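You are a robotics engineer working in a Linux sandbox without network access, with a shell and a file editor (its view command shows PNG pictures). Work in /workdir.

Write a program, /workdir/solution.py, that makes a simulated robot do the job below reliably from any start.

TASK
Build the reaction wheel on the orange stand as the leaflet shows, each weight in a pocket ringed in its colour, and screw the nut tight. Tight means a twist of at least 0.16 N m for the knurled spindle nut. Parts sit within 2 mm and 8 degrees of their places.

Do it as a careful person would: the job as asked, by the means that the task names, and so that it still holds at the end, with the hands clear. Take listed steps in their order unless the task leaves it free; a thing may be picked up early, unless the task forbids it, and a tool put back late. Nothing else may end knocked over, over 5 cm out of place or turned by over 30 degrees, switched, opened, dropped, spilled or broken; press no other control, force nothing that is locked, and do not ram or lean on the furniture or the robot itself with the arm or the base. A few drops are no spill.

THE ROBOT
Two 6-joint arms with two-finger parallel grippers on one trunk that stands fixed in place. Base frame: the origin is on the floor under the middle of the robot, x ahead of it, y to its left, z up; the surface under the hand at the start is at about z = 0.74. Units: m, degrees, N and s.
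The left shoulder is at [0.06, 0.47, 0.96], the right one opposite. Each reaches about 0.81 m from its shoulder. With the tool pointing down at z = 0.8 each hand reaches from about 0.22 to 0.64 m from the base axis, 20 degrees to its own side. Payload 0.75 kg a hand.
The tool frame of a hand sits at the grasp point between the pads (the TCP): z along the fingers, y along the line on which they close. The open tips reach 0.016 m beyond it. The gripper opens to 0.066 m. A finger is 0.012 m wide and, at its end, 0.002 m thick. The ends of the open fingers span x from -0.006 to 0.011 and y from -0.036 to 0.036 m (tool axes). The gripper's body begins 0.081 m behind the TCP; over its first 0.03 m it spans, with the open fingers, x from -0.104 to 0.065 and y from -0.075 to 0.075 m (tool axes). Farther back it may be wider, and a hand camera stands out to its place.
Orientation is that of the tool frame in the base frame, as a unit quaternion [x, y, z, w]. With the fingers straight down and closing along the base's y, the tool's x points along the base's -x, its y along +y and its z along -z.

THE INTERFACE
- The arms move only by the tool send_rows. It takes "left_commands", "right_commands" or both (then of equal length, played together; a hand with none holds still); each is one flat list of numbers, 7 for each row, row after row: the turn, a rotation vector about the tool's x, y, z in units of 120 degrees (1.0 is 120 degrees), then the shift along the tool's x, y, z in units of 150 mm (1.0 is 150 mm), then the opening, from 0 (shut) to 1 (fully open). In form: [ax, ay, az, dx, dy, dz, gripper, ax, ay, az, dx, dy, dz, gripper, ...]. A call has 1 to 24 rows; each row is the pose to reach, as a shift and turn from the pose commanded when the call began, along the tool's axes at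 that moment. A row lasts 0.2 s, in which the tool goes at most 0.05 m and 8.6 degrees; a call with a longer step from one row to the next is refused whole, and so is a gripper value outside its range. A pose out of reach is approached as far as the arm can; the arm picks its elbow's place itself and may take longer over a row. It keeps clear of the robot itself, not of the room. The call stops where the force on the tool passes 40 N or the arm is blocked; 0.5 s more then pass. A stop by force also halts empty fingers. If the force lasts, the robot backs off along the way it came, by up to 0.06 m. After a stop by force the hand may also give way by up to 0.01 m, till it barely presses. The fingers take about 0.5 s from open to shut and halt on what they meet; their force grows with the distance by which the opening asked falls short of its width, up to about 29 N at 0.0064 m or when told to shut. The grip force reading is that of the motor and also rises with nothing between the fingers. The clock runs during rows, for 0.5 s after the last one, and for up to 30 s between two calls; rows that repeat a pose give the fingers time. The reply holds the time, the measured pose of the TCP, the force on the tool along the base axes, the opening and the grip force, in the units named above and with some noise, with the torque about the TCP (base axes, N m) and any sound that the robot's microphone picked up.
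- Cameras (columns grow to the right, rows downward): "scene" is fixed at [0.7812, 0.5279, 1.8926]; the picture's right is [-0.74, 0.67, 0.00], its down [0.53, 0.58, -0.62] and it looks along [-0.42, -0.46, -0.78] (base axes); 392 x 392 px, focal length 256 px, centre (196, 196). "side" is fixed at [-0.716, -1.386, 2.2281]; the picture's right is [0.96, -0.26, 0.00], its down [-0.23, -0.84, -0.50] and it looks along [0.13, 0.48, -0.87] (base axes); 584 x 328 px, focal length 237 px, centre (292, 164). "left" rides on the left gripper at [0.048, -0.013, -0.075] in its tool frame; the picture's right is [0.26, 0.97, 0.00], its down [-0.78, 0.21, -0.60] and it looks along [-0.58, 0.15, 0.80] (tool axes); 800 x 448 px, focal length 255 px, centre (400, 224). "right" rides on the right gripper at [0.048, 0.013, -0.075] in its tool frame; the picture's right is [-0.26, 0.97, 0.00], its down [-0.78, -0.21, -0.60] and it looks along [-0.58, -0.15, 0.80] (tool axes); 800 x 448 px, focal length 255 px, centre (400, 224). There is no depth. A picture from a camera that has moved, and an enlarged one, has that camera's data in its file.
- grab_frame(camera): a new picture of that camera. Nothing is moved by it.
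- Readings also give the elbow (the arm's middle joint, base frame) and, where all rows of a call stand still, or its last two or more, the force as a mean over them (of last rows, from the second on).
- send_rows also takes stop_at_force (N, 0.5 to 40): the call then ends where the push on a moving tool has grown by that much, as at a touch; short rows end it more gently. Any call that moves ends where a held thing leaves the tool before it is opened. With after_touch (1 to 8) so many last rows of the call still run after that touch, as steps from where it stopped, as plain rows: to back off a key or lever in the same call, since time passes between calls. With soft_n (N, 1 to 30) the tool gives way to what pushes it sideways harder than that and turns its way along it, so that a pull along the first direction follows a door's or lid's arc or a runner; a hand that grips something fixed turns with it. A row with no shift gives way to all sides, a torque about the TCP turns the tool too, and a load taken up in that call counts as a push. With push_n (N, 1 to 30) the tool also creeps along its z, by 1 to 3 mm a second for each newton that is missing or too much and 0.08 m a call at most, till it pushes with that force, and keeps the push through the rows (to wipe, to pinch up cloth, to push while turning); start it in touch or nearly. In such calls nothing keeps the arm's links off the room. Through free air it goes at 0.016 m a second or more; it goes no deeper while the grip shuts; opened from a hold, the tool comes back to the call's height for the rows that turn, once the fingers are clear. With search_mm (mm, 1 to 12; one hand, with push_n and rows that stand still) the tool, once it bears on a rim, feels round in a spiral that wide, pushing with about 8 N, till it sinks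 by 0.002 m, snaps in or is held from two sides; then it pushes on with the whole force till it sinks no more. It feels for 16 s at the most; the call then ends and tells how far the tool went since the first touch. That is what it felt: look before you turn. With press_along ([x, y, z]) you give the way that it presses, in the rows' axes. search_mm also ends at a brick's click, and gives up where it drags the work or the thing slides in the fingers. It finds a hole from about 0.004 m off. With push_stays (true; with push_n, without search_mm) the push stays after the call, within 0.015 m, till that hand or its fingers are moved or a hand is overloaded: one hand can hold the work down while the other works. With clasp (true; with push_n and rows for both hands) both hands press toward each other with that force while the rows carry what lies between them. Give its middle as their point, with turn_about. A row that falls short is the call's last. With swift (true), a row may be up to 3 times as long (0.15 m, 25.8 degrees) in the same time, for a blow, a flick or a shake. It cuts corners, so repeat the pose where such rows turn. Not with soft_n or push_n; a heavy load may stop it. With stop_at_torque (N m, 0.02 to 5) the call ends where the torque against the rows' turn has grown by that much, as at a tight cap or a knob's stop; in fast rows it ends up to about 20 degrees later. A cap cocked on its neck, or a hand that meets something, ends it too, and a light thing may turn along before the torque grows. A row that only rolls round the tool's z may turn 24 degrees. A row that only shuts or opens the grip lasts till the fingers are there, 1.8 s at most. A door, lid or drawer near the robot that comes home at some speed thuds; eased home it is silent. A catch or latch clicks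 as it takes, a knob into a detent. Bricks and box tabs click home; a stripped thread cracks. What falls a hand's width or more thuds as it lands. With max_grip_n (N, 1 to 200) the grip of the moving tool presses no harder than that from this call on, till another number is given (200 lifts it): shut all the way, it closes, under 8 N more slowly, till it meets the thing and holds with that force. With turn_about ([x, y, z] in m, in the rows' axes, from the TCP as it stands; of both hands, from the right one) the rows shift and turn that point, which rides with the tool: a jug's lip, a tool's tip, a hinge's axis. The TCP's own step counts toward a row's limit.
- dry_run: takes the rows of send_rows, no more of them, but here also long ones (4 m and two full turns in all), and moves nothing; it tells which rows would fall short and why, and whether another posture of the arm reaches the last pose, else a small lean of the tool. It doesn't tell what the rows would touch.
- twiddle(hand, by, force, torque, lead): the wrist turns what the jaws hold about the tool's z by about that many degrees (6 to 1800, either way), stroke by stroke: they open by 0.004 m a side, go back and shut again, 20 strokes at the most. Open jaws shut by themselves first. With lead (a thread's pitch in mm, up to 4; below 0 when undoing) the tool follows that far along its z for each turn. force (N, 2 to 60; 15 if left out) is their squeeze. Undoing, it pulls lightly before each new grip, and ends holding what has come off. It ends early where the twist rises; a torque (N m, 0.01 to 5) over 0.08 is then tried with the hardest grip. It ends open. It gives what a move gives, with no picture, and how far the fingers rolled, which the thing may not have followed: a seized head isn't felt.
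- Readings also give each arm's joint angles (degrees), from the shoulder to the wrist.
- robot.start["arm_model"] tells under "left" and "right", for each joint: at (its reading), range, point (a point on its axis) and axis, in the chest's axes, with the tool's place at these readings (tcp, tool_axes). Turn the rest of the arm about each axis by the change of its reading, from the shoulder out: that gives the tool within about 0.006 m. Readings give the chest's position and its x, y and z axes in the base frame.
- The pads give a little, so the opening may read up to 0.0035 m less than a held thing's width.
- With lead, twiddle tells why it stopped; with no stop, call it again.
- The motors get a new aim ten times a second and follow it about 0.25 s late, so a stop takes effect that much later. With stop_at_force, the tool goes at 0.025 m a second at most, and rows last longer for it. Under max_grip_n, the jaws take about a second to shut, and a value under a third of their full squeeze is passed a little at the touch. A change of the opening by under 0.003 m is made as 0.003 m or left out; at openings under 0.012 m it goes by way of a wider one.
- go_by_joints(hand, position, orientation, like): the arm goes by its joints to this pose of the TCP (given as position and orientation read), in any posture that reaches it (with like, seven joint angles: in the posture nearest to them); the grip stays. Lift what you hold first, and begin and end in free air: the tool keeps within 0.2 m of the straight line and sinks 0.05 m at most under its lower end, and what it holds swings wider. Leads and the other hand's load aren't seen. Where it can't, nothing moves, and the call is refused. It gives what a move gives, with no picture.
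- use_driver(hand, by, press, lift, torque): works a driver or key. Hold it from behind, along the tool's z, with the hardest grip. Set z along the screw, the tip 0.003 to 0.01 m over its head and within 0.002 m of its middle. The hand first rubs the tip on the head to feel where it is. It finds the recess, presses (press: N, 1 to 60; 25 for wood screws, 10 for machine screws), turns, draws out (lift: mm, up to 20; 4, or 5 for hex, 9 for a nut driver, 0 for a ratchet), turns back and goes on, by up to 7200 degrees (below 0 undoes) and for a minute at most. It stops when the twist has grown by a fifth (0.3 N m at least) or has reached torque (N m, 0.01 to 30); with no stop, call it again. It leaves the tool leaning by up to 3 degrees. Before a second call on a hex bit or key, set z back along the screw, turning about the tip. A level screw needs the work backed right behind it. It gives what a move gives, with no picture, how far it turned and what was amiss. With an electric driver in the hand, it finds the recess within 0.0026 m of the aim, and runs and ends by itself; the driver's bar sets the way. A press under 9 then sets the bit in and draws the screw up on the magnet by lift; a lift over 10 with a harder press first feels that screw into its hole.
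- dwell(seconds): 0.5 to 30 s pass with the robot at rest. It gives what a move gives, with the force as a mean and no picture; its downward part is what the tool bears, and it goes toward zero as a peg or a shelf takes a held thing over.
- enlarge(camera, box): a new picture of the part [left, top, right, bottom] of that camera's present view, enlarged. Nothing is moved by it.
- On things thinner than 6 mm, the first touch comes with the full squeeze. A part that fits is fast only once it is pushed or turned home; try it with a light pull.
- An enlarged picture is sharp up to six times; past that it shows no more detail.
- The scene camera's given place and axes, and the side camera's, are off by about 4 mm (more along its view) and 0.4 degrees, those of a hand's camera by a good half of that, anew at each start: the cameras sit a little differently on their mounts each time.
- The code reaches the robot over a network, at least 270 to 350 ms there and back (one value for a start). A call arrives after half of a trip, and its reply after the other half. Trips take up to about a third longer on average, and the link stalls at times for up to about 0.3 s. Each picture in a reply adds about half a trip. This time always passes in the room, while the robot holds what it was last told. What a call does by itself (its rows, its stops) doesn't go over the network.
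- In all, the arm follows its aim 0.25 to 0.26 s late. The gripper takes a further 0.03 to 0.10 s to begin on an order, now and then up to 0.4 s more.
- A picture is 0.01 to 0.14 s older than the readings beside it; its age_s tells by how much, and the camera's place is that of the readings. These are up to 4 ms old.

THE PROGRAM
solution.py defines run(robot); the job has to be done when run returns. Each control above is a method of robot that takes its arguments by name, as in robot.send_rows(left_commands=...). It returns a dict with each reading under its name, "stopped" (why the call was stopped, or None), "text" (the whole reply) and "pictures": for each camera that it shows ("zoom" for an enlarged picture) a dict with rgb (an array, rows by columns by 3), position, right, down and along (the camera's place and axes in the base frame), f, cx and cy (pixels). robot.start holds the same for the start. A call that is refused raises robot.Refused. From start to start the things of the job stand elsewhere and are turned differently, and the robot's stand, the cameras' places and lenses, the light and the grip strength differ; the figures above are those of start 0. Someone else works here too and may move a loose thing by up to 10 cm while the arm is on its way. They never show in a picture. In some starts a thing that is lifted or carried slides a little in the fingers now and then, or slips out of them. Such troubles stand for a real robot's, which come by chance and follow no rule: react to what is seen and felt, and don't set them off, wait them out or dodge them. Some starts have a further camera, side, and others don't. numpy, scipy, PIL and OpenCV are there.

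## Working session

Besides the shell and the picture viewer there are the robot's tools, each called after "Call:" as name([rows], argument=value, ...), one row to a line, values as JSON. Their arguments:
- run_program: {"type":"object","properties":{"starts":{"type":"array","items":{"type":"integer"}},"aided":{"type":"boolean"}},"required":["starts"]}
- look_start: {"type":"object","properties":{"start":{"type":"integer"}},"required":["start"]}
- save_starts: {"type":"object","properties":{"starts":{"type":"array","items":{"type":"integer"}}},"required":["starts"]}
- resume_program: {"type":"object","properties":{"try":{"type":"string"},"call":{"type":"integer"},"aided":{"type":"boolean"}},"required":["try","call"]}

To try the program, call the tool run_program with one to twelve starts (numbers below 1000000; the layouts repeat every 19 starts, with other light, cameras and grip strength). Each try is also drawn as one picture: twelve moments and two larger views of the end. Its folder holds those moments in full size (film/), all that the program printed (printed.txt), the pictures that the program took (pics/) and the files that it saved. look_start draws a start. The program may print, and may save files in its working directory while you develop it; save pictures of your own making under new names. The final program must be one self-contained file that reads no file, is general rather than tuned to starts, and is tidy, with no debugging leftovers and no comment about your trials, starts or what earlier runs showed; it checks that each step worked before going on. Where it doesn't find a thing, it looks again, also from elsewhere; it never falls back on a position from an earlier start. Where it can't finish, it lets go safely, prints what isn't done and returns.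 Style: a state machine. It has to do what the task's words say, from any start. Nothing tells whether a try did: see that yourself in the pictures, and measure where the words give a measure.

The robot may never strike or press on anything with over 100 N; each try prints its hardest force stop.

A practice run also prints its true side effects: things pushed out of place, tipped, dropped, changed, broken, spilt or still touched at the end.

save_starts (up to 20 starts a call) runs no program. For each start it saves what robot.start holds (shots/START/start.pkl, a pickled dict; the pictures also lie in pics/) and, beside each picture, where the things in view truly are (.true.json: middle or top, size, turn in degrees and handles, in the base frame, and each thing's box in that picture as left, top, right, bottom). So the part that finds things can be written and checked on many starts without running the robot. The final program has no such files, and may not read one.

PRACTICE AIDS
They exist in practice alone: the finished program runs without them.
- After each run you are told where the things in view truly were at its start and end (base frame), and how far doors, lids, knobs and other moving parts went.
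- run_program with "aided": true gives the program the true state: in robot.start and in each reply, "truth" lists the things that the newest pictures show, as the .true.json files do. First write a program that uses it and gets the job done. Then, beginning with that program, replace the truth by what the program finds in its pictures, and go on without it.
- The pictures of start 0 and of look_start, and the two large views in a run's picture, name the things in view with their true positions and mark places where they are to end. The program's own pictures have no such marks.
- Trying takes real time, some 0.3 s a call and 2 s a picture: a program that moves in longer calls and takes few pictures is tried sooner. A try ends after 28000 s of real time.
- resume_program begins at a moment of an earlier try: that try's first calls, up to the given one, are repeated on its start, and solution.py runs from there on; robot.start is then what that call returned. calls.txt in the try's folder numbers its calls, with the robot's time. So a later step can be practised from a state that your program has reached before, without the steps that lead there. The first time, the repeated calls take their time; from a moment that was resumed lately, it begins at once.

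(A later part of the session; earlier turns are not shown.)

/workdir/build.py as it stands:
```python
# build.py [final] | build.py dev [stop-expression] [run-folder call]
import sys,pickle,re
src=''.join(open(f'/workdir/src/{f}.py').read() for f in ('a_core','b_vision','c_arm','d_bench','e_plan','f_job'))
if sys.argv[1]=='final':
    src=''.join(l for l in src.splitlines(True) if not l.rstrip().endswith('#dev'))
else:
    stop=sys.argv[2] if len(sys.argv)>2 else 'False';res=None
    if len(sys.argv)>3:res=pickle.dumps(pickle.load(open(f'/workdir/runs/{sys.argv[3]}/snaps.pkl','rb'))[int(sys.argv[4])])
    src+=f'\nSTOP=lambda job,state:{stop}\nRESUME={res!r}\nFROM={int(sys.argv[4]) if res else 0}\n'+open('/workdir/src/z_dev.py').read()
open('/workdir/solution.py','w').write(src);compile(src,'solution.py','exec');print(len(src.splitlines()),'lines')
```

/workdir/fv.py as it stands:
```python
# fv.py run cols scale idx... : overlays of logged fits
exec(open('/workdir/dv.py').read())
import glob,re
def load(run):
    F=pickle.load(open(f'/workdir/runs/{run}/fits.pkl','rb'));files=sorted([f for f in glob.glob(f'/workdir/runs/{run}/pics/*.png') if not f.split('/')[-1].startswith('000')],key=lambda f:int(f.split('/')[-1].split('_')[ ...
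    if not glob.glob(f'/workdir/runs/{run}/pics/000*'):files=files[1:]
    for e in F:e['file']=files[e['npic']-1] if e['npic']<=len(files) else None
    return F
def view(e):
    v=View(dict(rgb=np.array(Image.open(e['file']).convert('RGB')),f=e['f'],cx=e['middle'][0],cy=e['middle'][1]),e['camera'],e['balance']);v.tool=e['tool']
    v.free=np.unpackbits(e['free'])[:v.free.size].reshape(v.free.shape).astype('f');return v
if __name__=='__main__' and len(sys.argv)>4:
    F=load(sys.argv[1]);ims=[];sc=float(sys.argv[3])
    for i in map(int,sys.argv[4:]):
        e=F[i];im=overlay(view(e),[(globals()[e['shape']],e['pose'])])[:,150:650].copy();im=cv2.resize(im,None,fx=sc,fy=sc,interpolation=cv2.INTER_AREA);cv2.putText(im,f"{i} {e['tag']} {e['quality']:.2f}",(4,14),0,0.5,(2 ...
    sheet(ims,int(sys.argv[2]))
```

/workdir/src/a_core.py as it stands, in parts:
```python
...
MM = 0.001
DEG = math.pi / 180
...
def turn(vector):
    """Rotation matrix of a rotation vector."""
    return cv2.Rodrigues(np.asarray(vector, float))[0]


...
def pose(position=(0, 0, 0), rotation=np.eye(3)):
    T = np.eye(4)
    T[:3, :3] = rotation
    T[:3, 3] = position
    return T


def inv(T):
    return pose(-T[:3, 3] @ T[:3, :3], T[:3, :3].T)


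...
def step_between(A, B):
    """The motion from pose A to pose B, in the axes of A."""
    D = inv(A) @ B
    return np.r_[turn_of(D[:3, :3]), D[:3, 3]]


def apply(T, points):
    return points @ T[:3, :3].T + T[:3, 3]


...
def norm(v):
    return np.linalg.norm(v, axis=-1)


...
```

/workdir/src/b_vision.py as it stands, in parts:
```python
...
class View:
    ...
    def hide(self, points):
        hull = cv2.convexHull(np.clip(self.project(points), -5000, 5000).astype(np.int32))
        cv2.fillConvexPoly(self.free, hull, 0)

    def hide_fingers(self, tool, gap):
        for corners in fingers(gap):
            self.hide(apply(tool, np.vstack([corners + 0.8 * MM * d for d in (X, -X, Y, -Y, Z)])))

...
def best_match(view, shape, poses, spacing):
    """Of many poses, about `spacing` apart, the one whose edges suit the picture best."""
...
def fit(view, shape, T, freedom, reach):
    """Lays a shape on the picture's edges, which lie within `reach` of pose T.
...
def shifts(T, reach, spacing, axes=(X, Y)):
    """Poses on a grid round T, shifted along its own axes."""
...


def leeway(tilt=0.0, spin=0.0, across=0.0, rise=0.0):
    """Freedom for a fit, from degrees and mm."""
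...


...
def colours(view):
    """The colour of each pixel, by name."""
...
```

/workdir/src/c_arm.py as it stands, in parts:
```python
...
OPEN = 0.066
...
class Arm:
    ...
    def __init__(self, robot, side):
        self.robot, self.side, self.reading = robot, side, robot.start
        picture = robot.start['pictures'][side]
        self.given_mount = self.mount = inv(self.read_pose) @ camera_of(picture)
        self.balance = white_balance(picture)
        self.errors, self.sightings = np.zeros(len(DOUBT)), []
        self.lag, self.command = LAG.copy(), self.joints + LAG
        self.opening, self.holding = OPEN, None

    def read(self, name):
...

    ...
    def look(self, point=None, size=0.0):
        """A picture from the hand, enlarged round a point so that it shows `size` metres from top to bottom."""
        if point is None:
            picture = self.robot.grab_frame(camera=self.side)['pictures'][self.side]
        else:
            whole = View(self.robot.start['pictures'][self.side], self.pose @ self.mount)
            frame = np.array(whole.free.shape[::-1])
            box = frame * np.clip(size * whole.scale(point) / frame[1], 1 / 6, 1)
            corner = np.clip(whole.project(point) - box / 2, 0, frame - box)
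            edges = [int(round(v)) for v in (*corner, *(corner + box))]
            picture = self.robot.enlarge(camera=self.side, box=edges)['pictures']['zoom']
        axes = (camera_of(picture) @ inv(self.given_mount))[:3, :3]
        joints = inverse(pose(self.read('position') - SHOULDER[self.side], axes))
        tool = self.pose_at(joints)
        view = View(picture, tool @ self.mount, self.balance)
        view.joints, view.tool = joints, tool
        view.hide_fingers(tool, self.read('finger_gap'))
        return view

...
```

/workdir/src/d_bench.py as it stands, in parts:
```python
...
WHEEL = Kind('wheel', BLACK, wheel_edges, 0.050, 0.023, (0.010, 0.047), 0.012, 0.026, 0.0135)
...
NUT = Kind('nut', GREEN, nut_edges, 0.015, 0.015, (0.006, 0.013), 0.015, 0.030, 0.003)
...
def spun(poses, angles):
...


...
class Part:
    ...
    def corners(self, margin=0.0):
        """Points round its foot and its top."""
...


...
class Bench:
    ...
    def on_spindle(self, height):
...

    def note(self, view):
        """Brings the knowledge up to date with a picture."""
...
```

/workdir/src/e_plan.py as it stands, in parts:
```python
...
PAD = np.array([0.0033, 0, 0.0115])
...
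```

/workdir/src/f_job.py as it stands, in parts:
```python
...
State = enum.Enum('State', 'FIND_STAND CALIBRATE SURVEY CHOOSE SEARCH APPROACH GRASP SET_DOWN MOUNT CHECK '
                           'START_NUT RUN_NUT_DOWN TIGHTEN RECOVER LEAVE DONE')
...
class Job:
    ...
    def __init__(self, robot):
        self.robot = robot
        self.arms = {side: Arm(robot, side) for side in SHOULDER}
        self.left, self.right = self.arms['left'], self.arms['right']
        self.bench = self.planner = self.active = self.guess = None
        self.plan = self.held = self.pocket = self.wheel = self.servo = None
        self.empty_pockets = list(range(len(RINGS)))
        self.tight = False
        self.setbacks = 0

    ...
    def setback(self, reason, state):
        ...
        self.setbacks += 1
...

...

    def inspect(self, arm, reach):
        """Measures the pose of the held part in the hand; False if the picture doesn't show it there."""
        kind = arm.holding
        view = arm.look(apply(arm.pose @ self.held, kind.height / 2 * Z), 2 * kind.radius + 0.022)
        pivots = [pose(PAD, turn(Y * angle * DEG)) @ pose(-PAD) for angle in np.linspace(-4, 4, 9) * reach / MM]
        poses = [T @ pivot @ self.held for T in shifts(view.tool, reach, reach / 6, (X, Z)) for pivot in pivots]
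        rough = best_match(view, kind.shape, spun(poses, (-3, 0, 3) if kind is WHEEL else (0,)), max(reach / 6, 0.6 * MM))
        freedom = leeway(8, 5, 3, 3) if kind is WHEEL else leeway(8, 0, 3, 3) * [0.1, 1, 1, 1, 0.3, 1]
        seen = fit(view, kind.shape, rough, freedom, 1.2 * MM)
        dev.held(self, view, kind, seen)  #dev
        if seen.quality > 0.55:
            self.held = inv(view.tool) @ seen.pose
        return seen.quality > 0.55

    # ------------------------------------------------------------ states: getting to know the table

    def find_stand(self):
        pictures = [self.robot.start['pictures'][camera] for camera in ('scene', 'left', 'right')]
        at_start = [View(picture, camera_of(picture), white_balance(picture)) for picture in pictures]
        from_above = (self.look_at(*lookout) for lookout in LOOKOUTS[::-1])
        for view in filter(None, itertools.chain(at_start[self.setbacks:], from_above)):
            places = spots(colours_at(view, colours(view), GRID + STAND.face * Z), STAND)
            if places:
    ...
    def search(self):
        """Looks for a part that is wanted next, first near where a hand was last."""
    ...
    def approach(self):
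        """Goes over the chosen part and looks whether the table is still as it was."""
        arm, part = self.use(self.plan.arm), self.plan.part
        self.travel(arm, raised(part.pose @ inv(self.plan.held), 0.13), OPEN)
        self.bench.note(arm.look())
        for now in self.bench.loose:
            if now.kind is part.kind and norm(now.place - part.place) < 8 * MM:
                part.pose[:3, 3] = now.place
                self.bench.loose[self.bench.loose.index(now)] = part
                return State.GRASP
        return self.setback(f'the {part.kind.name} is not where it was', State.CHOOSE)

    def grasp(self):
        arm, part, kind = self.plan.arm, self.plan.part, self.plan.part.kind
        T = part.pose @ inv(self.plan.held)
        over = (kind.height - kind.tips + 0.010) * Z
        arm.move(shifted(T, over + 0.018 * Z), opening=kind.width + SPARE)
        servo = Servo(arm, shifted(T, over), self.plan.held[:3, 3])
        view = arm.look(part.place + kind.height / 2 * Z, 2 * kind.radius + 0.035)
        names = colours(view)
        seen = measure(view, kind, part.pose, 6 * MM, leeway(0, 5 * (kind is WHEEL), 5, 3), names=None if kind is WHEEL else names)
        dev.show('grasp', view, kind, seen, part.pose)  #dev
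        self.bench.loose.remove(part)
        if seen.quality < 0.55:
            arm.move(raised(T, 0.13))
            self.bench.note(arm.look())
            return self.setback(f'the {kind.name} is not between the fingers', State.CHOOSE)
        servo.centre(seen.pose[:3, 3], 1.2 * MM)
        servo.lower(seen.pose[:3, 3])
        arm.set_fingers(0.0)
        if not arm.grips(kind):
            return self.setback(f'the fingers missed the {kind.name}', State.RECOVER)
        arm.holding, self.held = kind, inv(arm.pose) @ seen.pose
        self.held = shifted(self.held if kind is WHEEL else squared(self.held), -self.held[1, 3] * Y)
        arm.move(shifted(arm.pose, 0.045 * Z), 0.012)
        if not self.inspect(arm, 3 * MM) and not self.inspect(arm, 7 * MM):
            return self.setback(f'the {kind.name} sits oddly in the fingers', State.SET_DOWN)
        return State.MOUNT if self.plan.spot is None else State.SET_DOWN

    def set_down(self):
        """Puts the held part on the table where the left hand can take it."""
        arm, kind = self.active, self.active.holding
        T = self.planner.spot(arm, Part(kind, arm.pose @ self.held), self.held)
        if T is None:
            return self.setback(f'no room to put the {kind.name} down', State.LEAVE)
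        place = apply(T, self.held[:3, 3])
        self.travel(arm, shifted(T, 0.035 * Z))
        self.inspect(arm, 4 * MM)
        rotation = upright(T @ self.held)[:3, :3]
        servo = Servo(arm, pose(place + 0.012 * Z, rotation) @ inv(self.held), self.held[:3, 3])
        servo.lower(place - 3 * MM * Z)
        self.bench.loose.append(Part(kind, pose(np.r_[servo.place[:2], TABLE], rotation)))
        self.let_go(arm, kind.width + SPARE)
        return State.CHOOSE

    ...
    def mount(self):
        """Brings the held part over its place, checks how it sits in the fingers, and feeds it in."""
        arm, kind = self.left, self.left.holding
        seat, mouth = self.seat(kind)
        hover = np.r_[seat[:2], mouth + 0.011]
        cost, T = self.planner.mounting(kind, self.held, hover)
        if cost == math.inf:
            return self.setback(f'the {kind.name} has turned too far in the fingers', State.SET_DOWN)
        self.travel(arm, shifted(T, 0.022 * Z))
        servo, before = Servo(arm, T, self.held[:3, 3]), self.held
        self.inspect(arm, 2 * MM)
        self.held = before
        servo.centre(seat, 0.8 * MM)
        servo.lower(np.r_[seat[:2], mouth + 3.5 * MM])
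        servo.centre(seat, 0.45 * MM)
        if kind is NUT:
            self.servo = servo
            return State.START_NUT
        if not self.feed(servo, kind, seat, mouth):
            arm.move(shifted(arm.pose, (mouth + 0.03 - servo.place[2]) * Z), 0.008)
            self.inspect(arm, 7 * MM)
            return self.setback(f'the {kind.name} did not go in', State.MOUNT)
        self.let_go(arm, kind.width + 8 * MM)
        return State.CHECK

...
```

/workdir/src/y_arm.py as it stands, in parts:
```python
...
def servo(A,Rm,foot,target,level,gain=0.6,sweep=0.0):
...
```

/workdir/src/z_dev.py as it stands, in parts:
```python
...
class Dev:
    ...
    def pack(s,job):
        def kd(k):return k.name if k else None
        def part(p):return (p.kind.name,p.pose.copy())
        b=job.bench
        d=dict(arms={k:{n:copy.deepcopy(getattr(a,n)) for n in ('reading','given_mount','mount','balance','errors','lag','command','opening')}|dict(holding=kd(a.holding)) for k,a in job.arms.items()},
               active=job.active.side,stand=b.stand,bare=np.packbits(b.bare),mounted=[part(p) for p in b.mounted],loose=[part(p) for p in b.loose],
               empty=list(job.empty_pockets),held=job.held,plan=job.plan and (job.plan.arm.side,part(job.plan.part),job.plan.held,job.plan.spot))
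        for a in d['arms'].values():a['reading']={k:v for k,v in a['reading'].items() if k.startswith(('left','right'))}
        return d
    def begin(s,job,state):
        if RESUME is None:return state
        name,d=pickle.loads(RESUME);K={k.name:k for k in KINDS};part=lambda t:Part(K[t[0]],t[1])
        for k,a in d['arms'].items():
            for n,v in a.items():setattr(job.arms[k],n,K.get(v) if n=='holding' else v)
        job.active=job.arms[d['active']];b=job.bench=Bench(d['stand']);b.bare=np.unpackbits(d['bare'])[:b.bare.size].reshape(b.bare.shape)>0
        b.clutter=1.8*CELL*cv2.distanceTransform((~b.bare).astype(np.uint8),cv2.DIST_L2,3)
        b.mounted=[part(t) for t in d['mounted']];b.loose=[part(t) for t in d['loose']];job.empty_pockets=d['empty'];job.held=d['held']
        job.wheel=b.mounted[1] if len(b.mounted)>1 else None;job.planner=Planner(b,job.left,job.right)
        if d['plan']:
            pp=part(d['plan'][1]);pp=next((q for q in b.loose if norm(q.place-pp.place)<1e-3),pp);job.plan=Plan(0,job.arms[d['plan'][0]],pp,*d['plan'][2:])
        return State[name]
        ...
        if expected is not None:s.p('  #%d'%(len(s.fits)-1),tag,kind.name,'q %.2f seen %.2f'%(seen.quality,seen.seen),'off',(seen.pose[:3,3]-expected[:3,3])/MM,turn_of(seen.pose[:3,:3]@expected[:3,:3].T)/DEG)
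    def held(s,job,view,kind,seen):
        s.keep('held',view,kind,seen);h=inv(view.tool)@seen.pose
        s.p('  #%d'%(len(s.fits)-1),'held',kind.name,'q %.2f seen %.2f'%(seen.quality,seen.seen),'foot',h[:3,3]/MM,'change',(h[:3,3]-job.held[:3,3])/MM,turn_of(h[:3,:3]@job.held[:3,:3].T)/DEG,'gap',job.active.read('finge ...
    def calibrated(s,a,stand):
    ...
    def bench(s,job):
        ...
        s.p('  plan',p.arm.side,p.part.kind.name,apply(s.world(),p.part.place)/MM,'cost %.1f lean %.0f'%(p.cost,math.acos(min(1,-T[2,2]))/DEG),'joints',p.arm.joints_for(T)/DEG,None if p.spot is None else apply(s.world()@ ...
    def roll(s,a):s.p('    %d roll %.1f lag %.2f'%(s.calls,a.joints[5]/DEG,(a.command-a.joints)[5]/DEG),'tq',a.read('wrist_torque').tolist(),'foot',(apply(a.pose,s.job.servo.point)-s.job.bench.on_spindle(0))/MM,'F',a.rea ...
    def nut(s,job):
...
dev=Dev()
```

View /workdir/tmp/m.png

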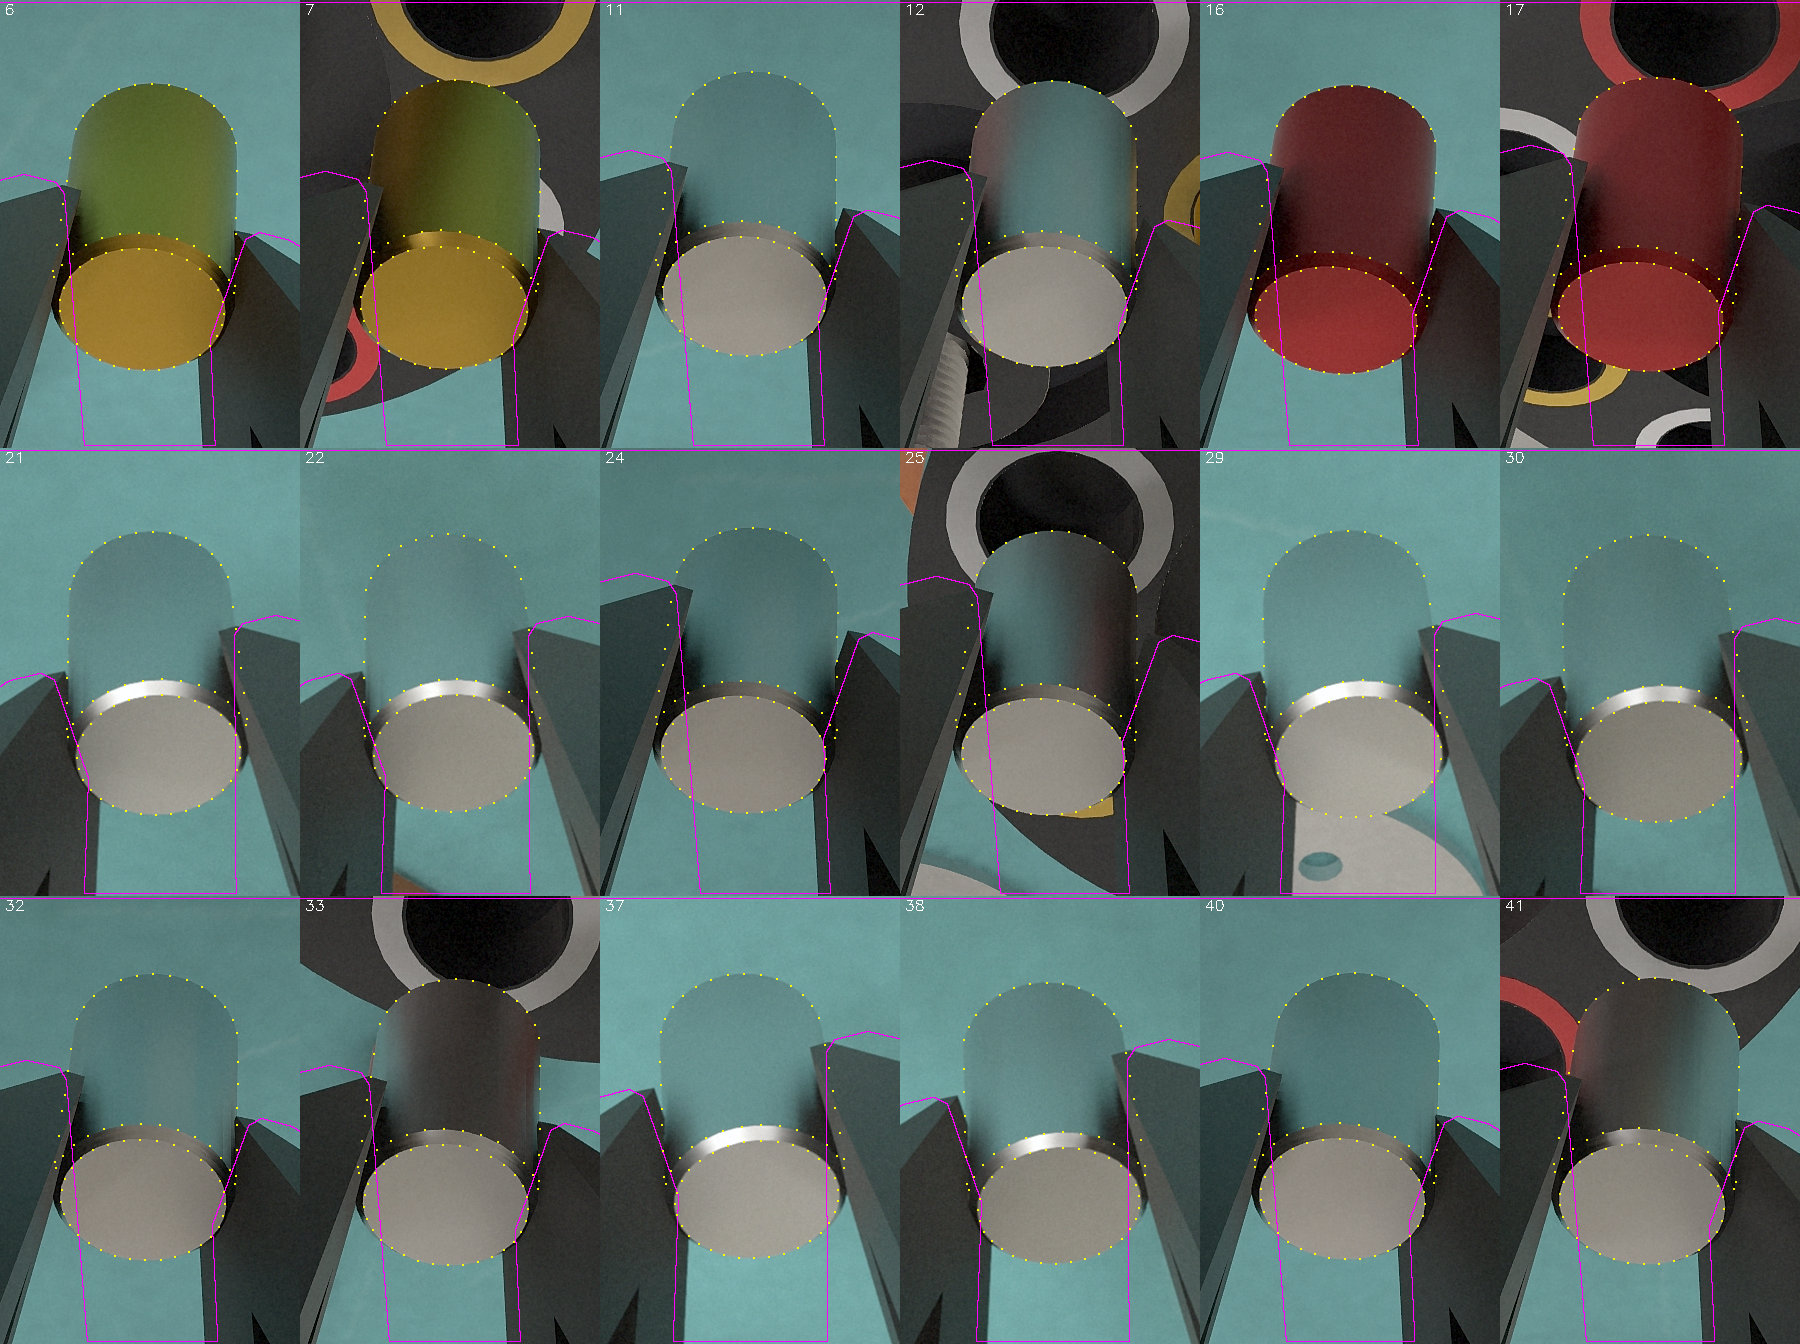

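```bash
cd /workdir && python3 - <<'E'
def sub(path,*pairs):
    s=open(path).read()
    for a,b in pairs:
        assert a in s,(path,a)
        s=s.replace(a,b)
    open(path,'w').write(s)
open('ed.py','w').write('''def sub(path,*pairs):
    path='/workdir/src/'+path+'.py';s=open(path).read()
    for a,b in pairs:
        assert a in s,(path,a)
        s=s.replace(a,b)
    open(path,'w').write(s)
def between(path,a,b,new):
    path='/workdir/src/'+path+'.py';s=open(path).read();i=s.index(a);j=s.index(b,i+1) if b else len(s)
    open(path,'w').write(s[:i]+new+s[j:])
''')
exec(open('ed.py').read())
sub('c_arm',("self.opening, self.holding = OPEN, None","self.opening, self.holding, self.held = OPEN, None, None"),
 ("view.hide_fingers(tool, self.read('finger_gap'))","view.hide_fingers(tool, self.holding.width + 2 * MM if self.holding else self.read('finger_gap'))"))
s=open('src/f_job.py').read().replace('self.plan = self.held = self.pocket','self.plan = self.pocket').replace('self.held','arm.held');open('src/f_job.py','w').write(s)
between('f_job','    def inspect(','    # ------------------------------------------------------------ states: getting','''    def scan(self, arm):
        """Updates what is known of the table from where the hand is."""
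        view = arm.look()
        if arm.holding:
            view.hide(Part(arm.holding, view.tool @ arm.held).corners(5 * MM))
        self.bench.note(view)

    @staticmethod
    def inspect(arm):
        """Measures the pose of the held part in the hand; False if the picture doesn't show it there."""
        kind, sightings = arm.holding, []
        view = arm.look(apply(arm.pose @ arm.held, kind.height / 2 * Z), 2 * kind.radius + 0.024)
        freedom = leeway(8, 5, 3, 3) if kind is WHEEL else leeway(8, 0, 3, 3) * [0.1, 1, 1, 1, 0.3, 1]
        for reach in (2 * MM, 5 * MM, 9 * MM):
            pivots = [pose(PAD, turn(Y * angle * DEG)) @ pose(-PAD) for angle in np.linspace(-3, 3, 11) * reach / MM]
            poses = [T @ pivot @ arm.held for T in shifts(view.tool, reach, reach / 6, (X, Z)) for pivot in pivots]
            rough = best_match(view, kind.shape, spun(poses, (-3, 0, 3) if kind is WHEEL else (0,)), max(reach / 6, 0.6 * MM))
            sightings.append(fit(view, kind.shape, rough, freedom, 1 * MM))
            if sightings[-1].quality > 0.85:
                break
        seen = max(sightings, key=lambda each: each.quality)
        dev.held(arm, view, kind, seen)  #dev
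        if seen.quality > 0.6:
            arm.held = inv(view.tool) @ seen.pose
        return seen.quality > 0.6

''')
sub('f_job',("self.bench.note(arm.look())","self.scan(arm)"),
("if not self.inspect(arm, 3 * MM) and not self.inspect(arm, 7 * MM):","if not self.inspect(arm):"),
("self.inspect(arm, 4 * MM)","self.inspect(arm)"),
("            self.inspect(arm, 7 * MM)\n",""),
("""        self.inspect(arm, 2 * MM)
        arm.held = before
""","""        if not self.inspect(arm):
            return self.setback(f'the {kind.name} sits oddly in the fingers', State.SET_DOWN)
        if norm(step_between(before, arm.held)[:3]) > 2 * DEG:
            return self.setback(f'the {kind.name} has turned in the fingers', State.MOUNT)
        servo.point = arm.held[:3, 3]
"""),
("""        if seen.quality < 0.55:
            return self.setback(f'the {kind.name} is not on the stand', State.RECOVER)
""","""        if seen.quality < 0.5:
            return self.setback(f'the {kind.name} is not on the stand', State.RECOVER)
"""))
sub('d_bench',("""        names = colours(view)
        found = [Part""","""        names = colours(view)
        view.hide(Part(WHEEL, pose(self.on_spindle(0.057))).corners(1 * MM) if len(self.mounted) > 1
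                  else Part(NUT, pose(self.on_spindle(0.040))).corners(8 * MM))
        found = [Part"""))
sub('z_dev',("def held(s,job,view","def held(s,a,view"),("job.held[:3","a.held[:3"),("job.active.read('finger_gap'),job.active.read('grip_force'))","a.read('finger_gap'),a.read('grip_force'))"),
("held=job.held,","held=job.active.held,"),("job.held=d['held']","job.active.held=d['held']"))
E
python3 build.py dev "job.setbacks>3" 021_start0 506
```

```text
1448 lines
```

Call:
resume_program(try="021_start0", call=506, aided=true)

```text
start 0: the program ran to its end; ended at 1585 s after 495 calls; force stops 0; side effects: none; picture: runs/022_start0/film.png
truly, at the start (base frame, m): spacer ring middle [0.4, 0.207, 0.745], turned -93.0 degrees; pocketed reaction wheel middle [0.555, 0.369, 0.751], turned -61.0 degrees; brass rim weight middle [0.371, -0.063, 0.75], turned -86.0 degrees; steel rim weight middle [0.369, 0.055, 0.75], turned -113.0 degrees; aluminium rim weight middle [0.327, -0.113, 0.75], turned -63.0 degrees; steel rim weight middle [0.552, -0.109, 0.75], turned -74.0 degrees; brass rim weight middle [0.382, -0.005, 0.75], turned -55.0 degrees; steel rim weight middle [0.397, -0.145, 0.75], turned -106.0 degrees; steel rim weight middle [0.497, -0.061, 0.75], turned -85.0 degrees; clamp disc middle [0.589, -0.025, 0.746], turned -84.0 degrees; knurled spindle nut middle [0.513, 0.229, 0.747], turned -57.0 degrees
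truly, at the end (base frame, m): pocketed reaction wheel middle [0.492, 0.11, 0.805], turned -92.0 degrees; brass rim weight middle [0.493, 0.147, 0.807], turned -64.0 degrees; steel rim weight middle [0.465, 0.085, 0.807], turned -44.0 degrees; brass rim weight middle [0.491, 0.073, 0.807], turned -24.0 degrees; steel rim weight middle [0.519, 0.135, 0.807], turned -63.0 degrees; clamp disc middle [0.492, 0.11, 0.823], turned -62.0 degrees; knurled spindle nut middle [0.492, 0.11, 0.842], turned -172.0 degrees
Setback: the clamp disc is not between the fingers.
Setback: the nut is not on the spindle.
A part is nowhere to be seen.
Not done: nut.
real 850 s, cpu 43 s, 1001 calls, 112 pictures
```

```bash
cd /workdir && grep -v '^    ' runs/022_start0/log.txt | grep -v '^== \(APPROACH\|GRASP\|CHOOSE\)' | cut -c1-170; awk '/plan left nut/,/SEARCH/' runs/022_start0/log.txt | tail -n +18| cut -c1-150 | head -70
```

```text
== CHECK call 508 
  #0 wheel wheel q 0.83 seen 0.66 off [-0.   0.1  0.2] [ 0.  -0.  -3.7]
  #1 check steel weight q 0.87 seen 1.00 off [0.6 0.3 1.8] [ 1.4 -2.7  0. ]
  plan right red weight [571.8  46.4 740. ] cost 109.5 lean 45 joints [44.4 67.5 43.9  2.  23.5  0.8] [384.1  22.3 740. ]
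  #2 grasp red weight q 0.96 seen 1.00 off [ 0.  -2.1  0.3] [ 0. -0. -0.]
  #3 held red weight q 0.91 seen 0.72 foot [14.2  0.  23.1] change [-0.7  0.  -0.5] [-0.2 -0.1  0.2] gap 0.0125 29.1
== SET_DOWN call 530 t698
  #4 held red weight q 0.94 seen 0.72 foot [14.5  0.  23. ] change [ 0.2  0.  -0.1] [ 0.   0.1 -0. ] gap 0.0125 29.0
  plan left red weight [384.6  22.1 740. ] cost 0.2 lean 15 joints [-52.7  44.7  79.5  -3.2  41.6   1.6] None
  #5 grasp red weight q 0.92 seen 1.00 off [-1.4  1.   2.1] [ 0. -0. -0.]
  #6 held red weight q 0.98 seen 0.65 foot [ 7.1 -0.  26.6] change [ 0.2 -0.   0.4] [-0.  -0.6  0. ] gap 0.0125 28.6
== MOUNT call 561 t764
  #7 held red weight q 1.00 seen 0.65 foot [ 7.2 -0.  26.5] change [ 0.1 -0.  -0.1] [ 0.   0.1 -0. ] gap 0.0125 29.1
== CHECK call 586 t799
  #8 wheel wheel q 0.87 seen 0.59 off [-0.4 -0.8  0.1] [ 0.1 -0.  -0.3]
  #9 check red weight q 0.77 seen 1.00 off [ 0.2 -0.5  0.7] [-0.7 -1.4  0. ]
== SEARCH call 588 t800
  plan left brass weight [316.2  42.1 740. ] cost 0.2 lean 15 joints [-57.7  36.4  96.3  -3.3  33.1   1.7] None
  #10 grasp brass weight q 0.93 seen 1.00 off [-1.7  1.1  2.6] [ 0. -0.  0.]
  #11 held brass weight q 0.96 seen 0.69 foot [ 9.3  0.  27.4] change [0.1 0.  0.6] [-0.4 -0.3  0.1] gap 0.0125 28.9
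== MOUNT call 624 t862
  #12 held brass weight q 0.94 seen 0.69 foot [ 9.4  0.  27.4] change [ 0.1 -0.  -0.1] [-0.1  0.1  0. ] gap 0.0125 29.5
== CHECK call 643 t887
  #13 wheel wheel q 0.85 seen 0.48 off [0.4 0.7 0. ] [0.  0.1 1.5]
  #14 check brass weight q 0.96 seen 1.00 off [ 0.3 -0.   0.8] [-1.9 -1.2  0. ]
  plan right clamp disc [588.7 -26.1 740. ] cost 110.6 lean 35 joints [39.1 63.1 49.5  2.3 32.3  0.5] [365.8   4.5 740. ]
  #15 grasp clamp disc q 0.43 seen 1.00 off [ 0.5  1.2 -0.5] [-0.  0. -0.]
SETBACK 655 the clamp disc is not between the fingers
== SEARCH call 655 t895
  plan right clamp disc [590.  -25.4 740. ] cost 110.6 lean 35 joints [39.  63.5 48.6  2.3 32.7  0.5] [365.8   4.5 740. ]
  #16 grasp clamp disc q 0.78 seen 0.86 off [-2.4 -0.5  0.4] [-0. -0. -0.]
  #17 held clamp disc q 0.89 seen 0.83 foot [ 9.4 -0.1 21.6] change [-0.5 -0.1  0.5] [-0.  -0.5  0. ] gap 0.0242 28.8
== SET_DOWN call 683 t922
  #18 held clamp disc q 0.91 seen 0.83 foot [ 9.4 -0.1 21.7] change [-0. -0.  0.] [-0.  -0.1  0. ] gap 0.0242 29.2
  plan left clamp disc [366.7   4.  740. ] cost 0.2 lean 0 joints [-55.3  56.4  55.9  -3.2  68.6   1.7] None
  #19 grasp clamp disc q 0.85 seen 0.84 off [-0.5  0.1  0.7] [-0. -0.  0.]
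  #20 held clamp disc q 0.83 seen 0.76 foot [ 2.6 -0.  20. ] change [-0.5 -0.  -0.3] [-0.4  0.9  0. ] gap 0.0233 28.6
== MOUNT call 709 t988
  #21 held clamp disc q 0.98 seen 0.77 foot [ 2.8  0.1 25.7] change [0.2 0.1 5.7] [ 0.   0.8 -0. ] gap 0.023 29.3
== CHECK call 737 t1021
  #22 check clamp disc q 0.77 seen 1.00 off [-0.1  0.1  1.2] [ 0.4  1.1 -0. ]
  plan left nut [513.  229.3 740. ] cost 0.2 lean 0 joints [-26.7  47.5  74.5  -3.   58.9   1.6] None
  #23 grasp nut q 0.63 seen 1.00 off [ 0.5  0.1 -1. ] [0. 0. 0.]
  #24 held nut q 0.70 seen 0.90 foot [ 0.6  0.6 19.2] change [-0.8  0.6  0.7] [-2.2 -1.5  0. ] gap 0.0288 28.6
== MOUNT call 756 t1042
  #25 held nut q 0.67 seen 0.92 foot [ 0.6  0.9 19.3] change [-0.   0.3  0. ] [-1.2  0.  -0. ] gap 0.0288 29.1
== START_NUT call 765 t1054
== RUN_NUT_DOWN call 771 t1066
SETBACK 780 the nut is not on the spindle
== RECOVER call 780 t1080
  lost at [489.4 110.  836.1] 0.0259
== SEARCH call 784 t1086
== LEAVE call 997 t1533
    762 d  -0.1   0.0 z 107.0 ( 16.5) lvl 109.2 load -1.1 sink 0.0 g 0.5 sw 0.0 rot [0.2 0.1 0.1] F [-3.8  2.5  0.2]
    763 d   0.3  -0.3 z 106.7 (  8.2) lvl 105.7 load -1.0 sink 3.5 g 0.4 sw 0.0 rot [0.2 0.1 0.1] F [-0.3  0.9  0.3]
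    764 d  -0.7   0.4 z 101.7 (  3.2) lvl 102.2 load -0.9 sink 3.5 g 0.4 sw 0.0 rot [0.3 0.2 0.1] F [-4.4  3.2 -0.1]
    765 d   0.1  -0.1 z  95.5 ( -3.0) lvl  99.9 load -1.0 sink 2.2 g 0.4 sw 0.0 rot [ 0.2  0.2 -0. ] F [ 1.1 -0.8 -0.7]
== START_NUT call 765 t1054
    766 d   1.1   0.2 z  93.9 ( -1.1) lvl  96.9 load  0.5 sink 3.0 g 0.0 sw 0.0 rot [ 0.2  0.1 -0. ] F [-0.5  0.7  0.6]
    767 d   1.0   0.1 z  93.2 ( -1.8) lvl  94.5 load  7.2 sink 2.4 g 0.0 sw 0.0 rot [ 0.2 -0.1 -0.1] F [-0.3  0.4  7.3]
    768 d   1.0   0.1 z  93.2 ( -1.8) lvl  96.5 load  7.0 sink -2.0 g 0.0 sw 1.0 rot [ 0.2  0.1 -0. ] F [-2.8  1.8  7.1]
    769 roll 149.3 lag 0.63 tq [0.11, -0.03, 0.03] foot [-3.6 -1.5 92.3] F [-7.7  5.3  3.4] 0.0288 29.0
    770 d  -3.6  -1.5 z  92.3 ( -2.7) lvl  96.5 load -4.3 sink 0.0 g 0.0 sw 0.0 rot [  -6.2   -1.3 -147.1] F [ 0.8 -1.6 -4.2]
== RUN_NUT_DOWN call 771 t1066
    773 roll -150.0 lag -0.09 tq [-0.04, -0.07, 0.01] foot [-2.9 -1.  88.1] F [-2.7  2.4  0.5] 0.0396 0.1
    774 d  -0.3   1.7 z  79.8 ( 79.8) lvl  98.5 load -0.3 sink 0.0 g 0.0 sw 0.0 rot [ 0.2  1.  -0.2] F [ 4.1 -2.9 -0.2]
    775 d   2.3   0.6 z  76.7 ( 76.7) lvl  98.5 load  4.5 sink 0.0 g 0.5 sw 0.0 rot [-0.  -0.   0.3] F [ 2.4 -2.6  4.6]
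    776 d   2.2   0.6 z  76.6 ( 76.6) lvl  98.5 load  5.8 sink 0.0 g 0.5 sw 0.0 rot [-0.2 -0.3  0.2] F [ 3.  -1.9  5.9]
    777 d   2.2   0.5 z  76.7 ( 76.7) lvl  98.5 load  4.5 sink 0.0 g 0.5 sw 0.0 rot [-0.4 -0.6  0.2] F [ 4.9 -3.4  4.6]
    778 d   2.1   0.5 z  76.7 ( 76.7) lvl  98.5 load  1.0 sink 0.0 g 0.5 sw 0.0 rot [-0.4 -0.6  0.2] F [ 3.7 -1.7  1.1]
    779 d  -0.4   0.2 z  76.8 ( 76.8) lvl  98.5 load -0.9 sink 0.0 g 0.5 sw 0.0 rot [-0.1 -0.3 -0. ] F [ 0.8  0.5 -0.8]
SETBACK 780 the nut is not on the spindle
== RECOVER call 780 t1080
  lost at [489.4 110.  836.1] 0.0259
== CHOOSE call 784 t1086
== SEARCH call 784 t1086
```

```bash
cd /workdir && sed -i 's/\[:,150:650\]/[:,100:700]/' fv.py && python3 fv.py 022_start0 3 1.0 15 16 20 21 22 23 24 25 14
```

```text
(no output)
```

View /workdir/tmp/m.png

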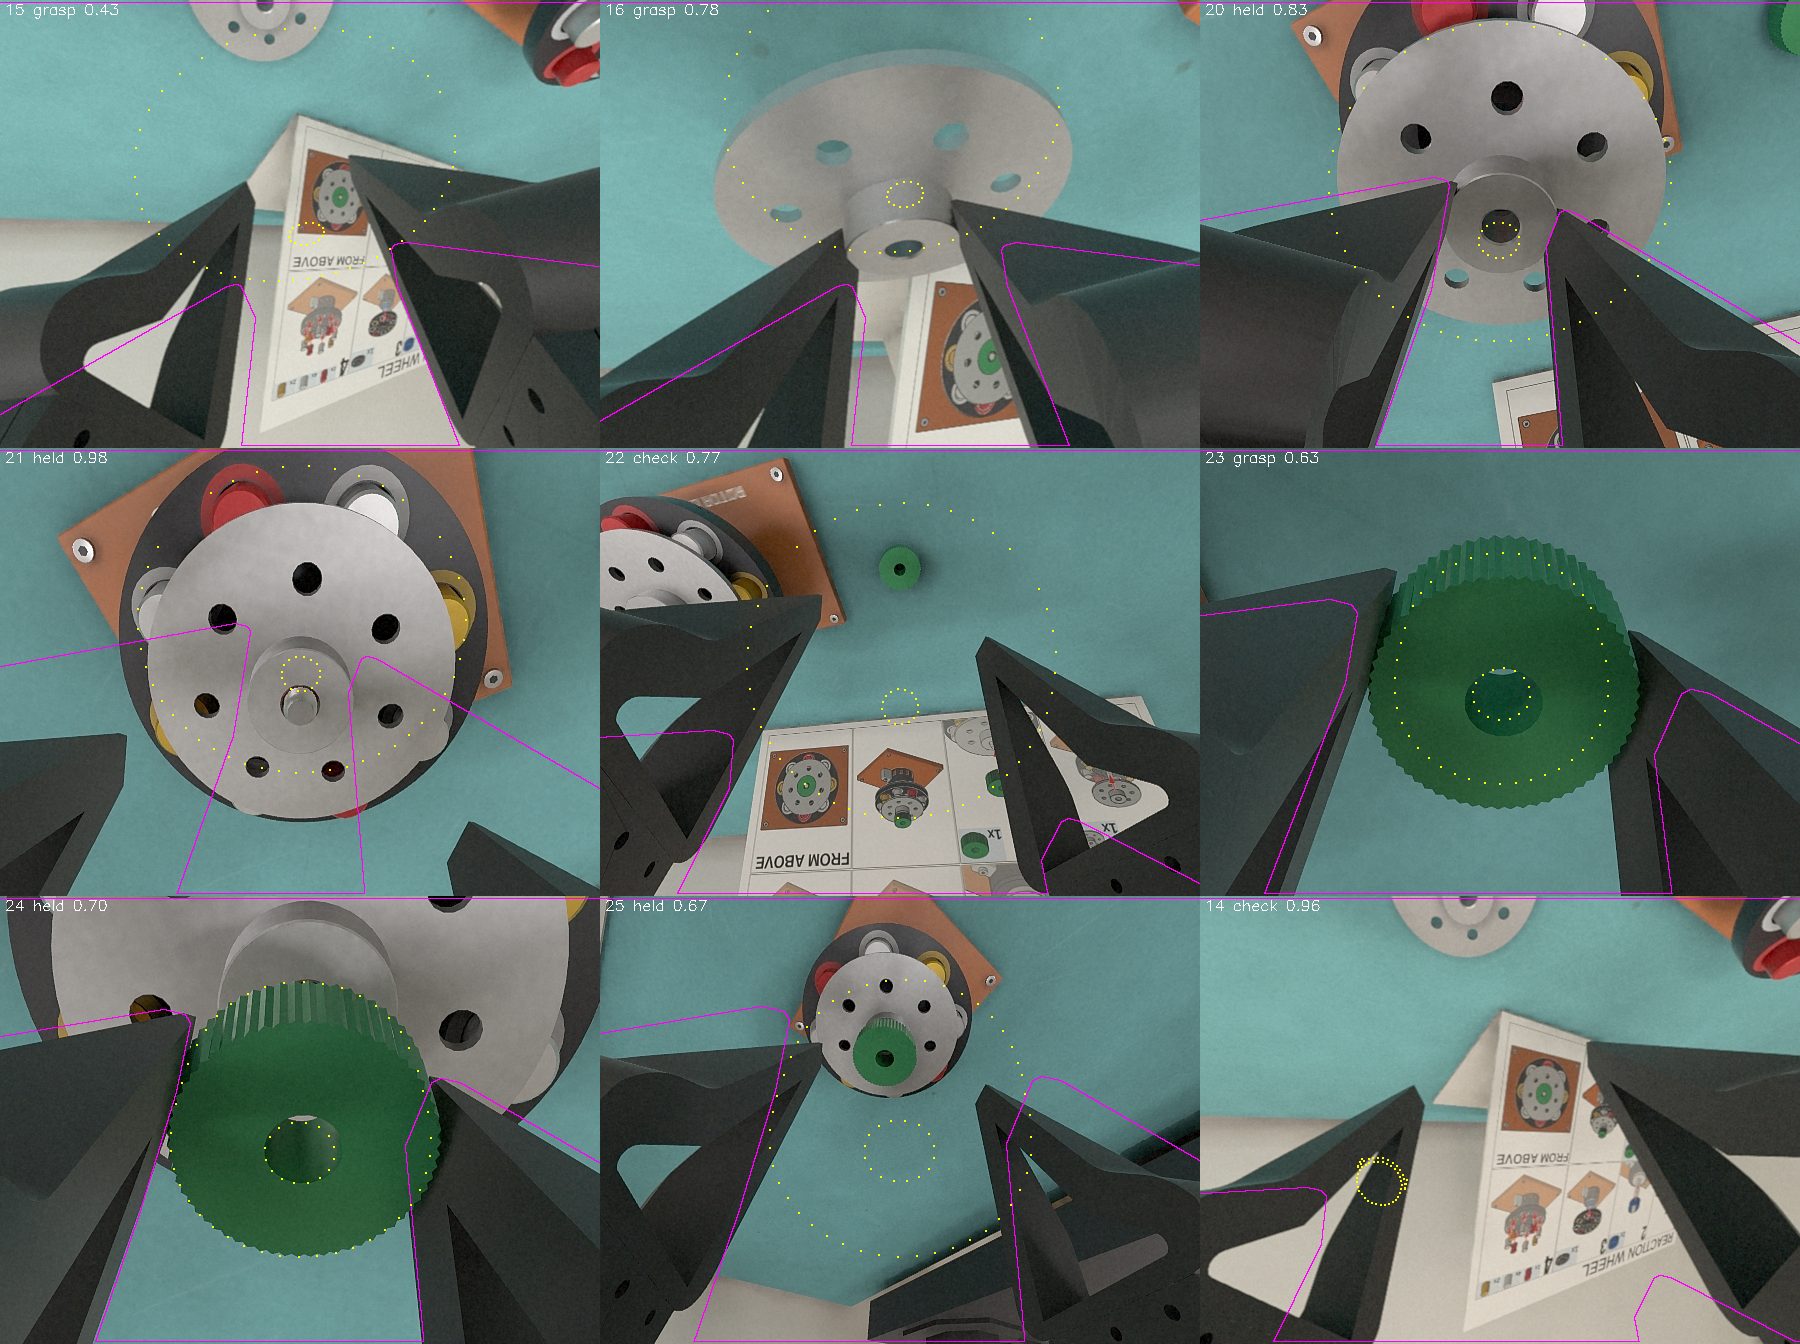

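```bash
cd /workdir && python3 - <<'E'
s=open('fv.py').read()
s=s.replace("    if not glob.glob(f'/workdir/runs/{run}/pics/000*'):files=files[1:]\n","    files=files[-int(re.search(r'(\\d+) pictures',open(f'/workdir/runs/{run}/printed.txt').read())[1]):]\n")
open('fv.py','w').write(s)
E
python3 fv.py 022_start0 3 1.0 15 16 20 21 22 23 24 25 14; du -sh runs; df -h /workdir | tail -1
```

```text
672M	runs
/dev/vda        252G  3.0G   79G   4% /
```

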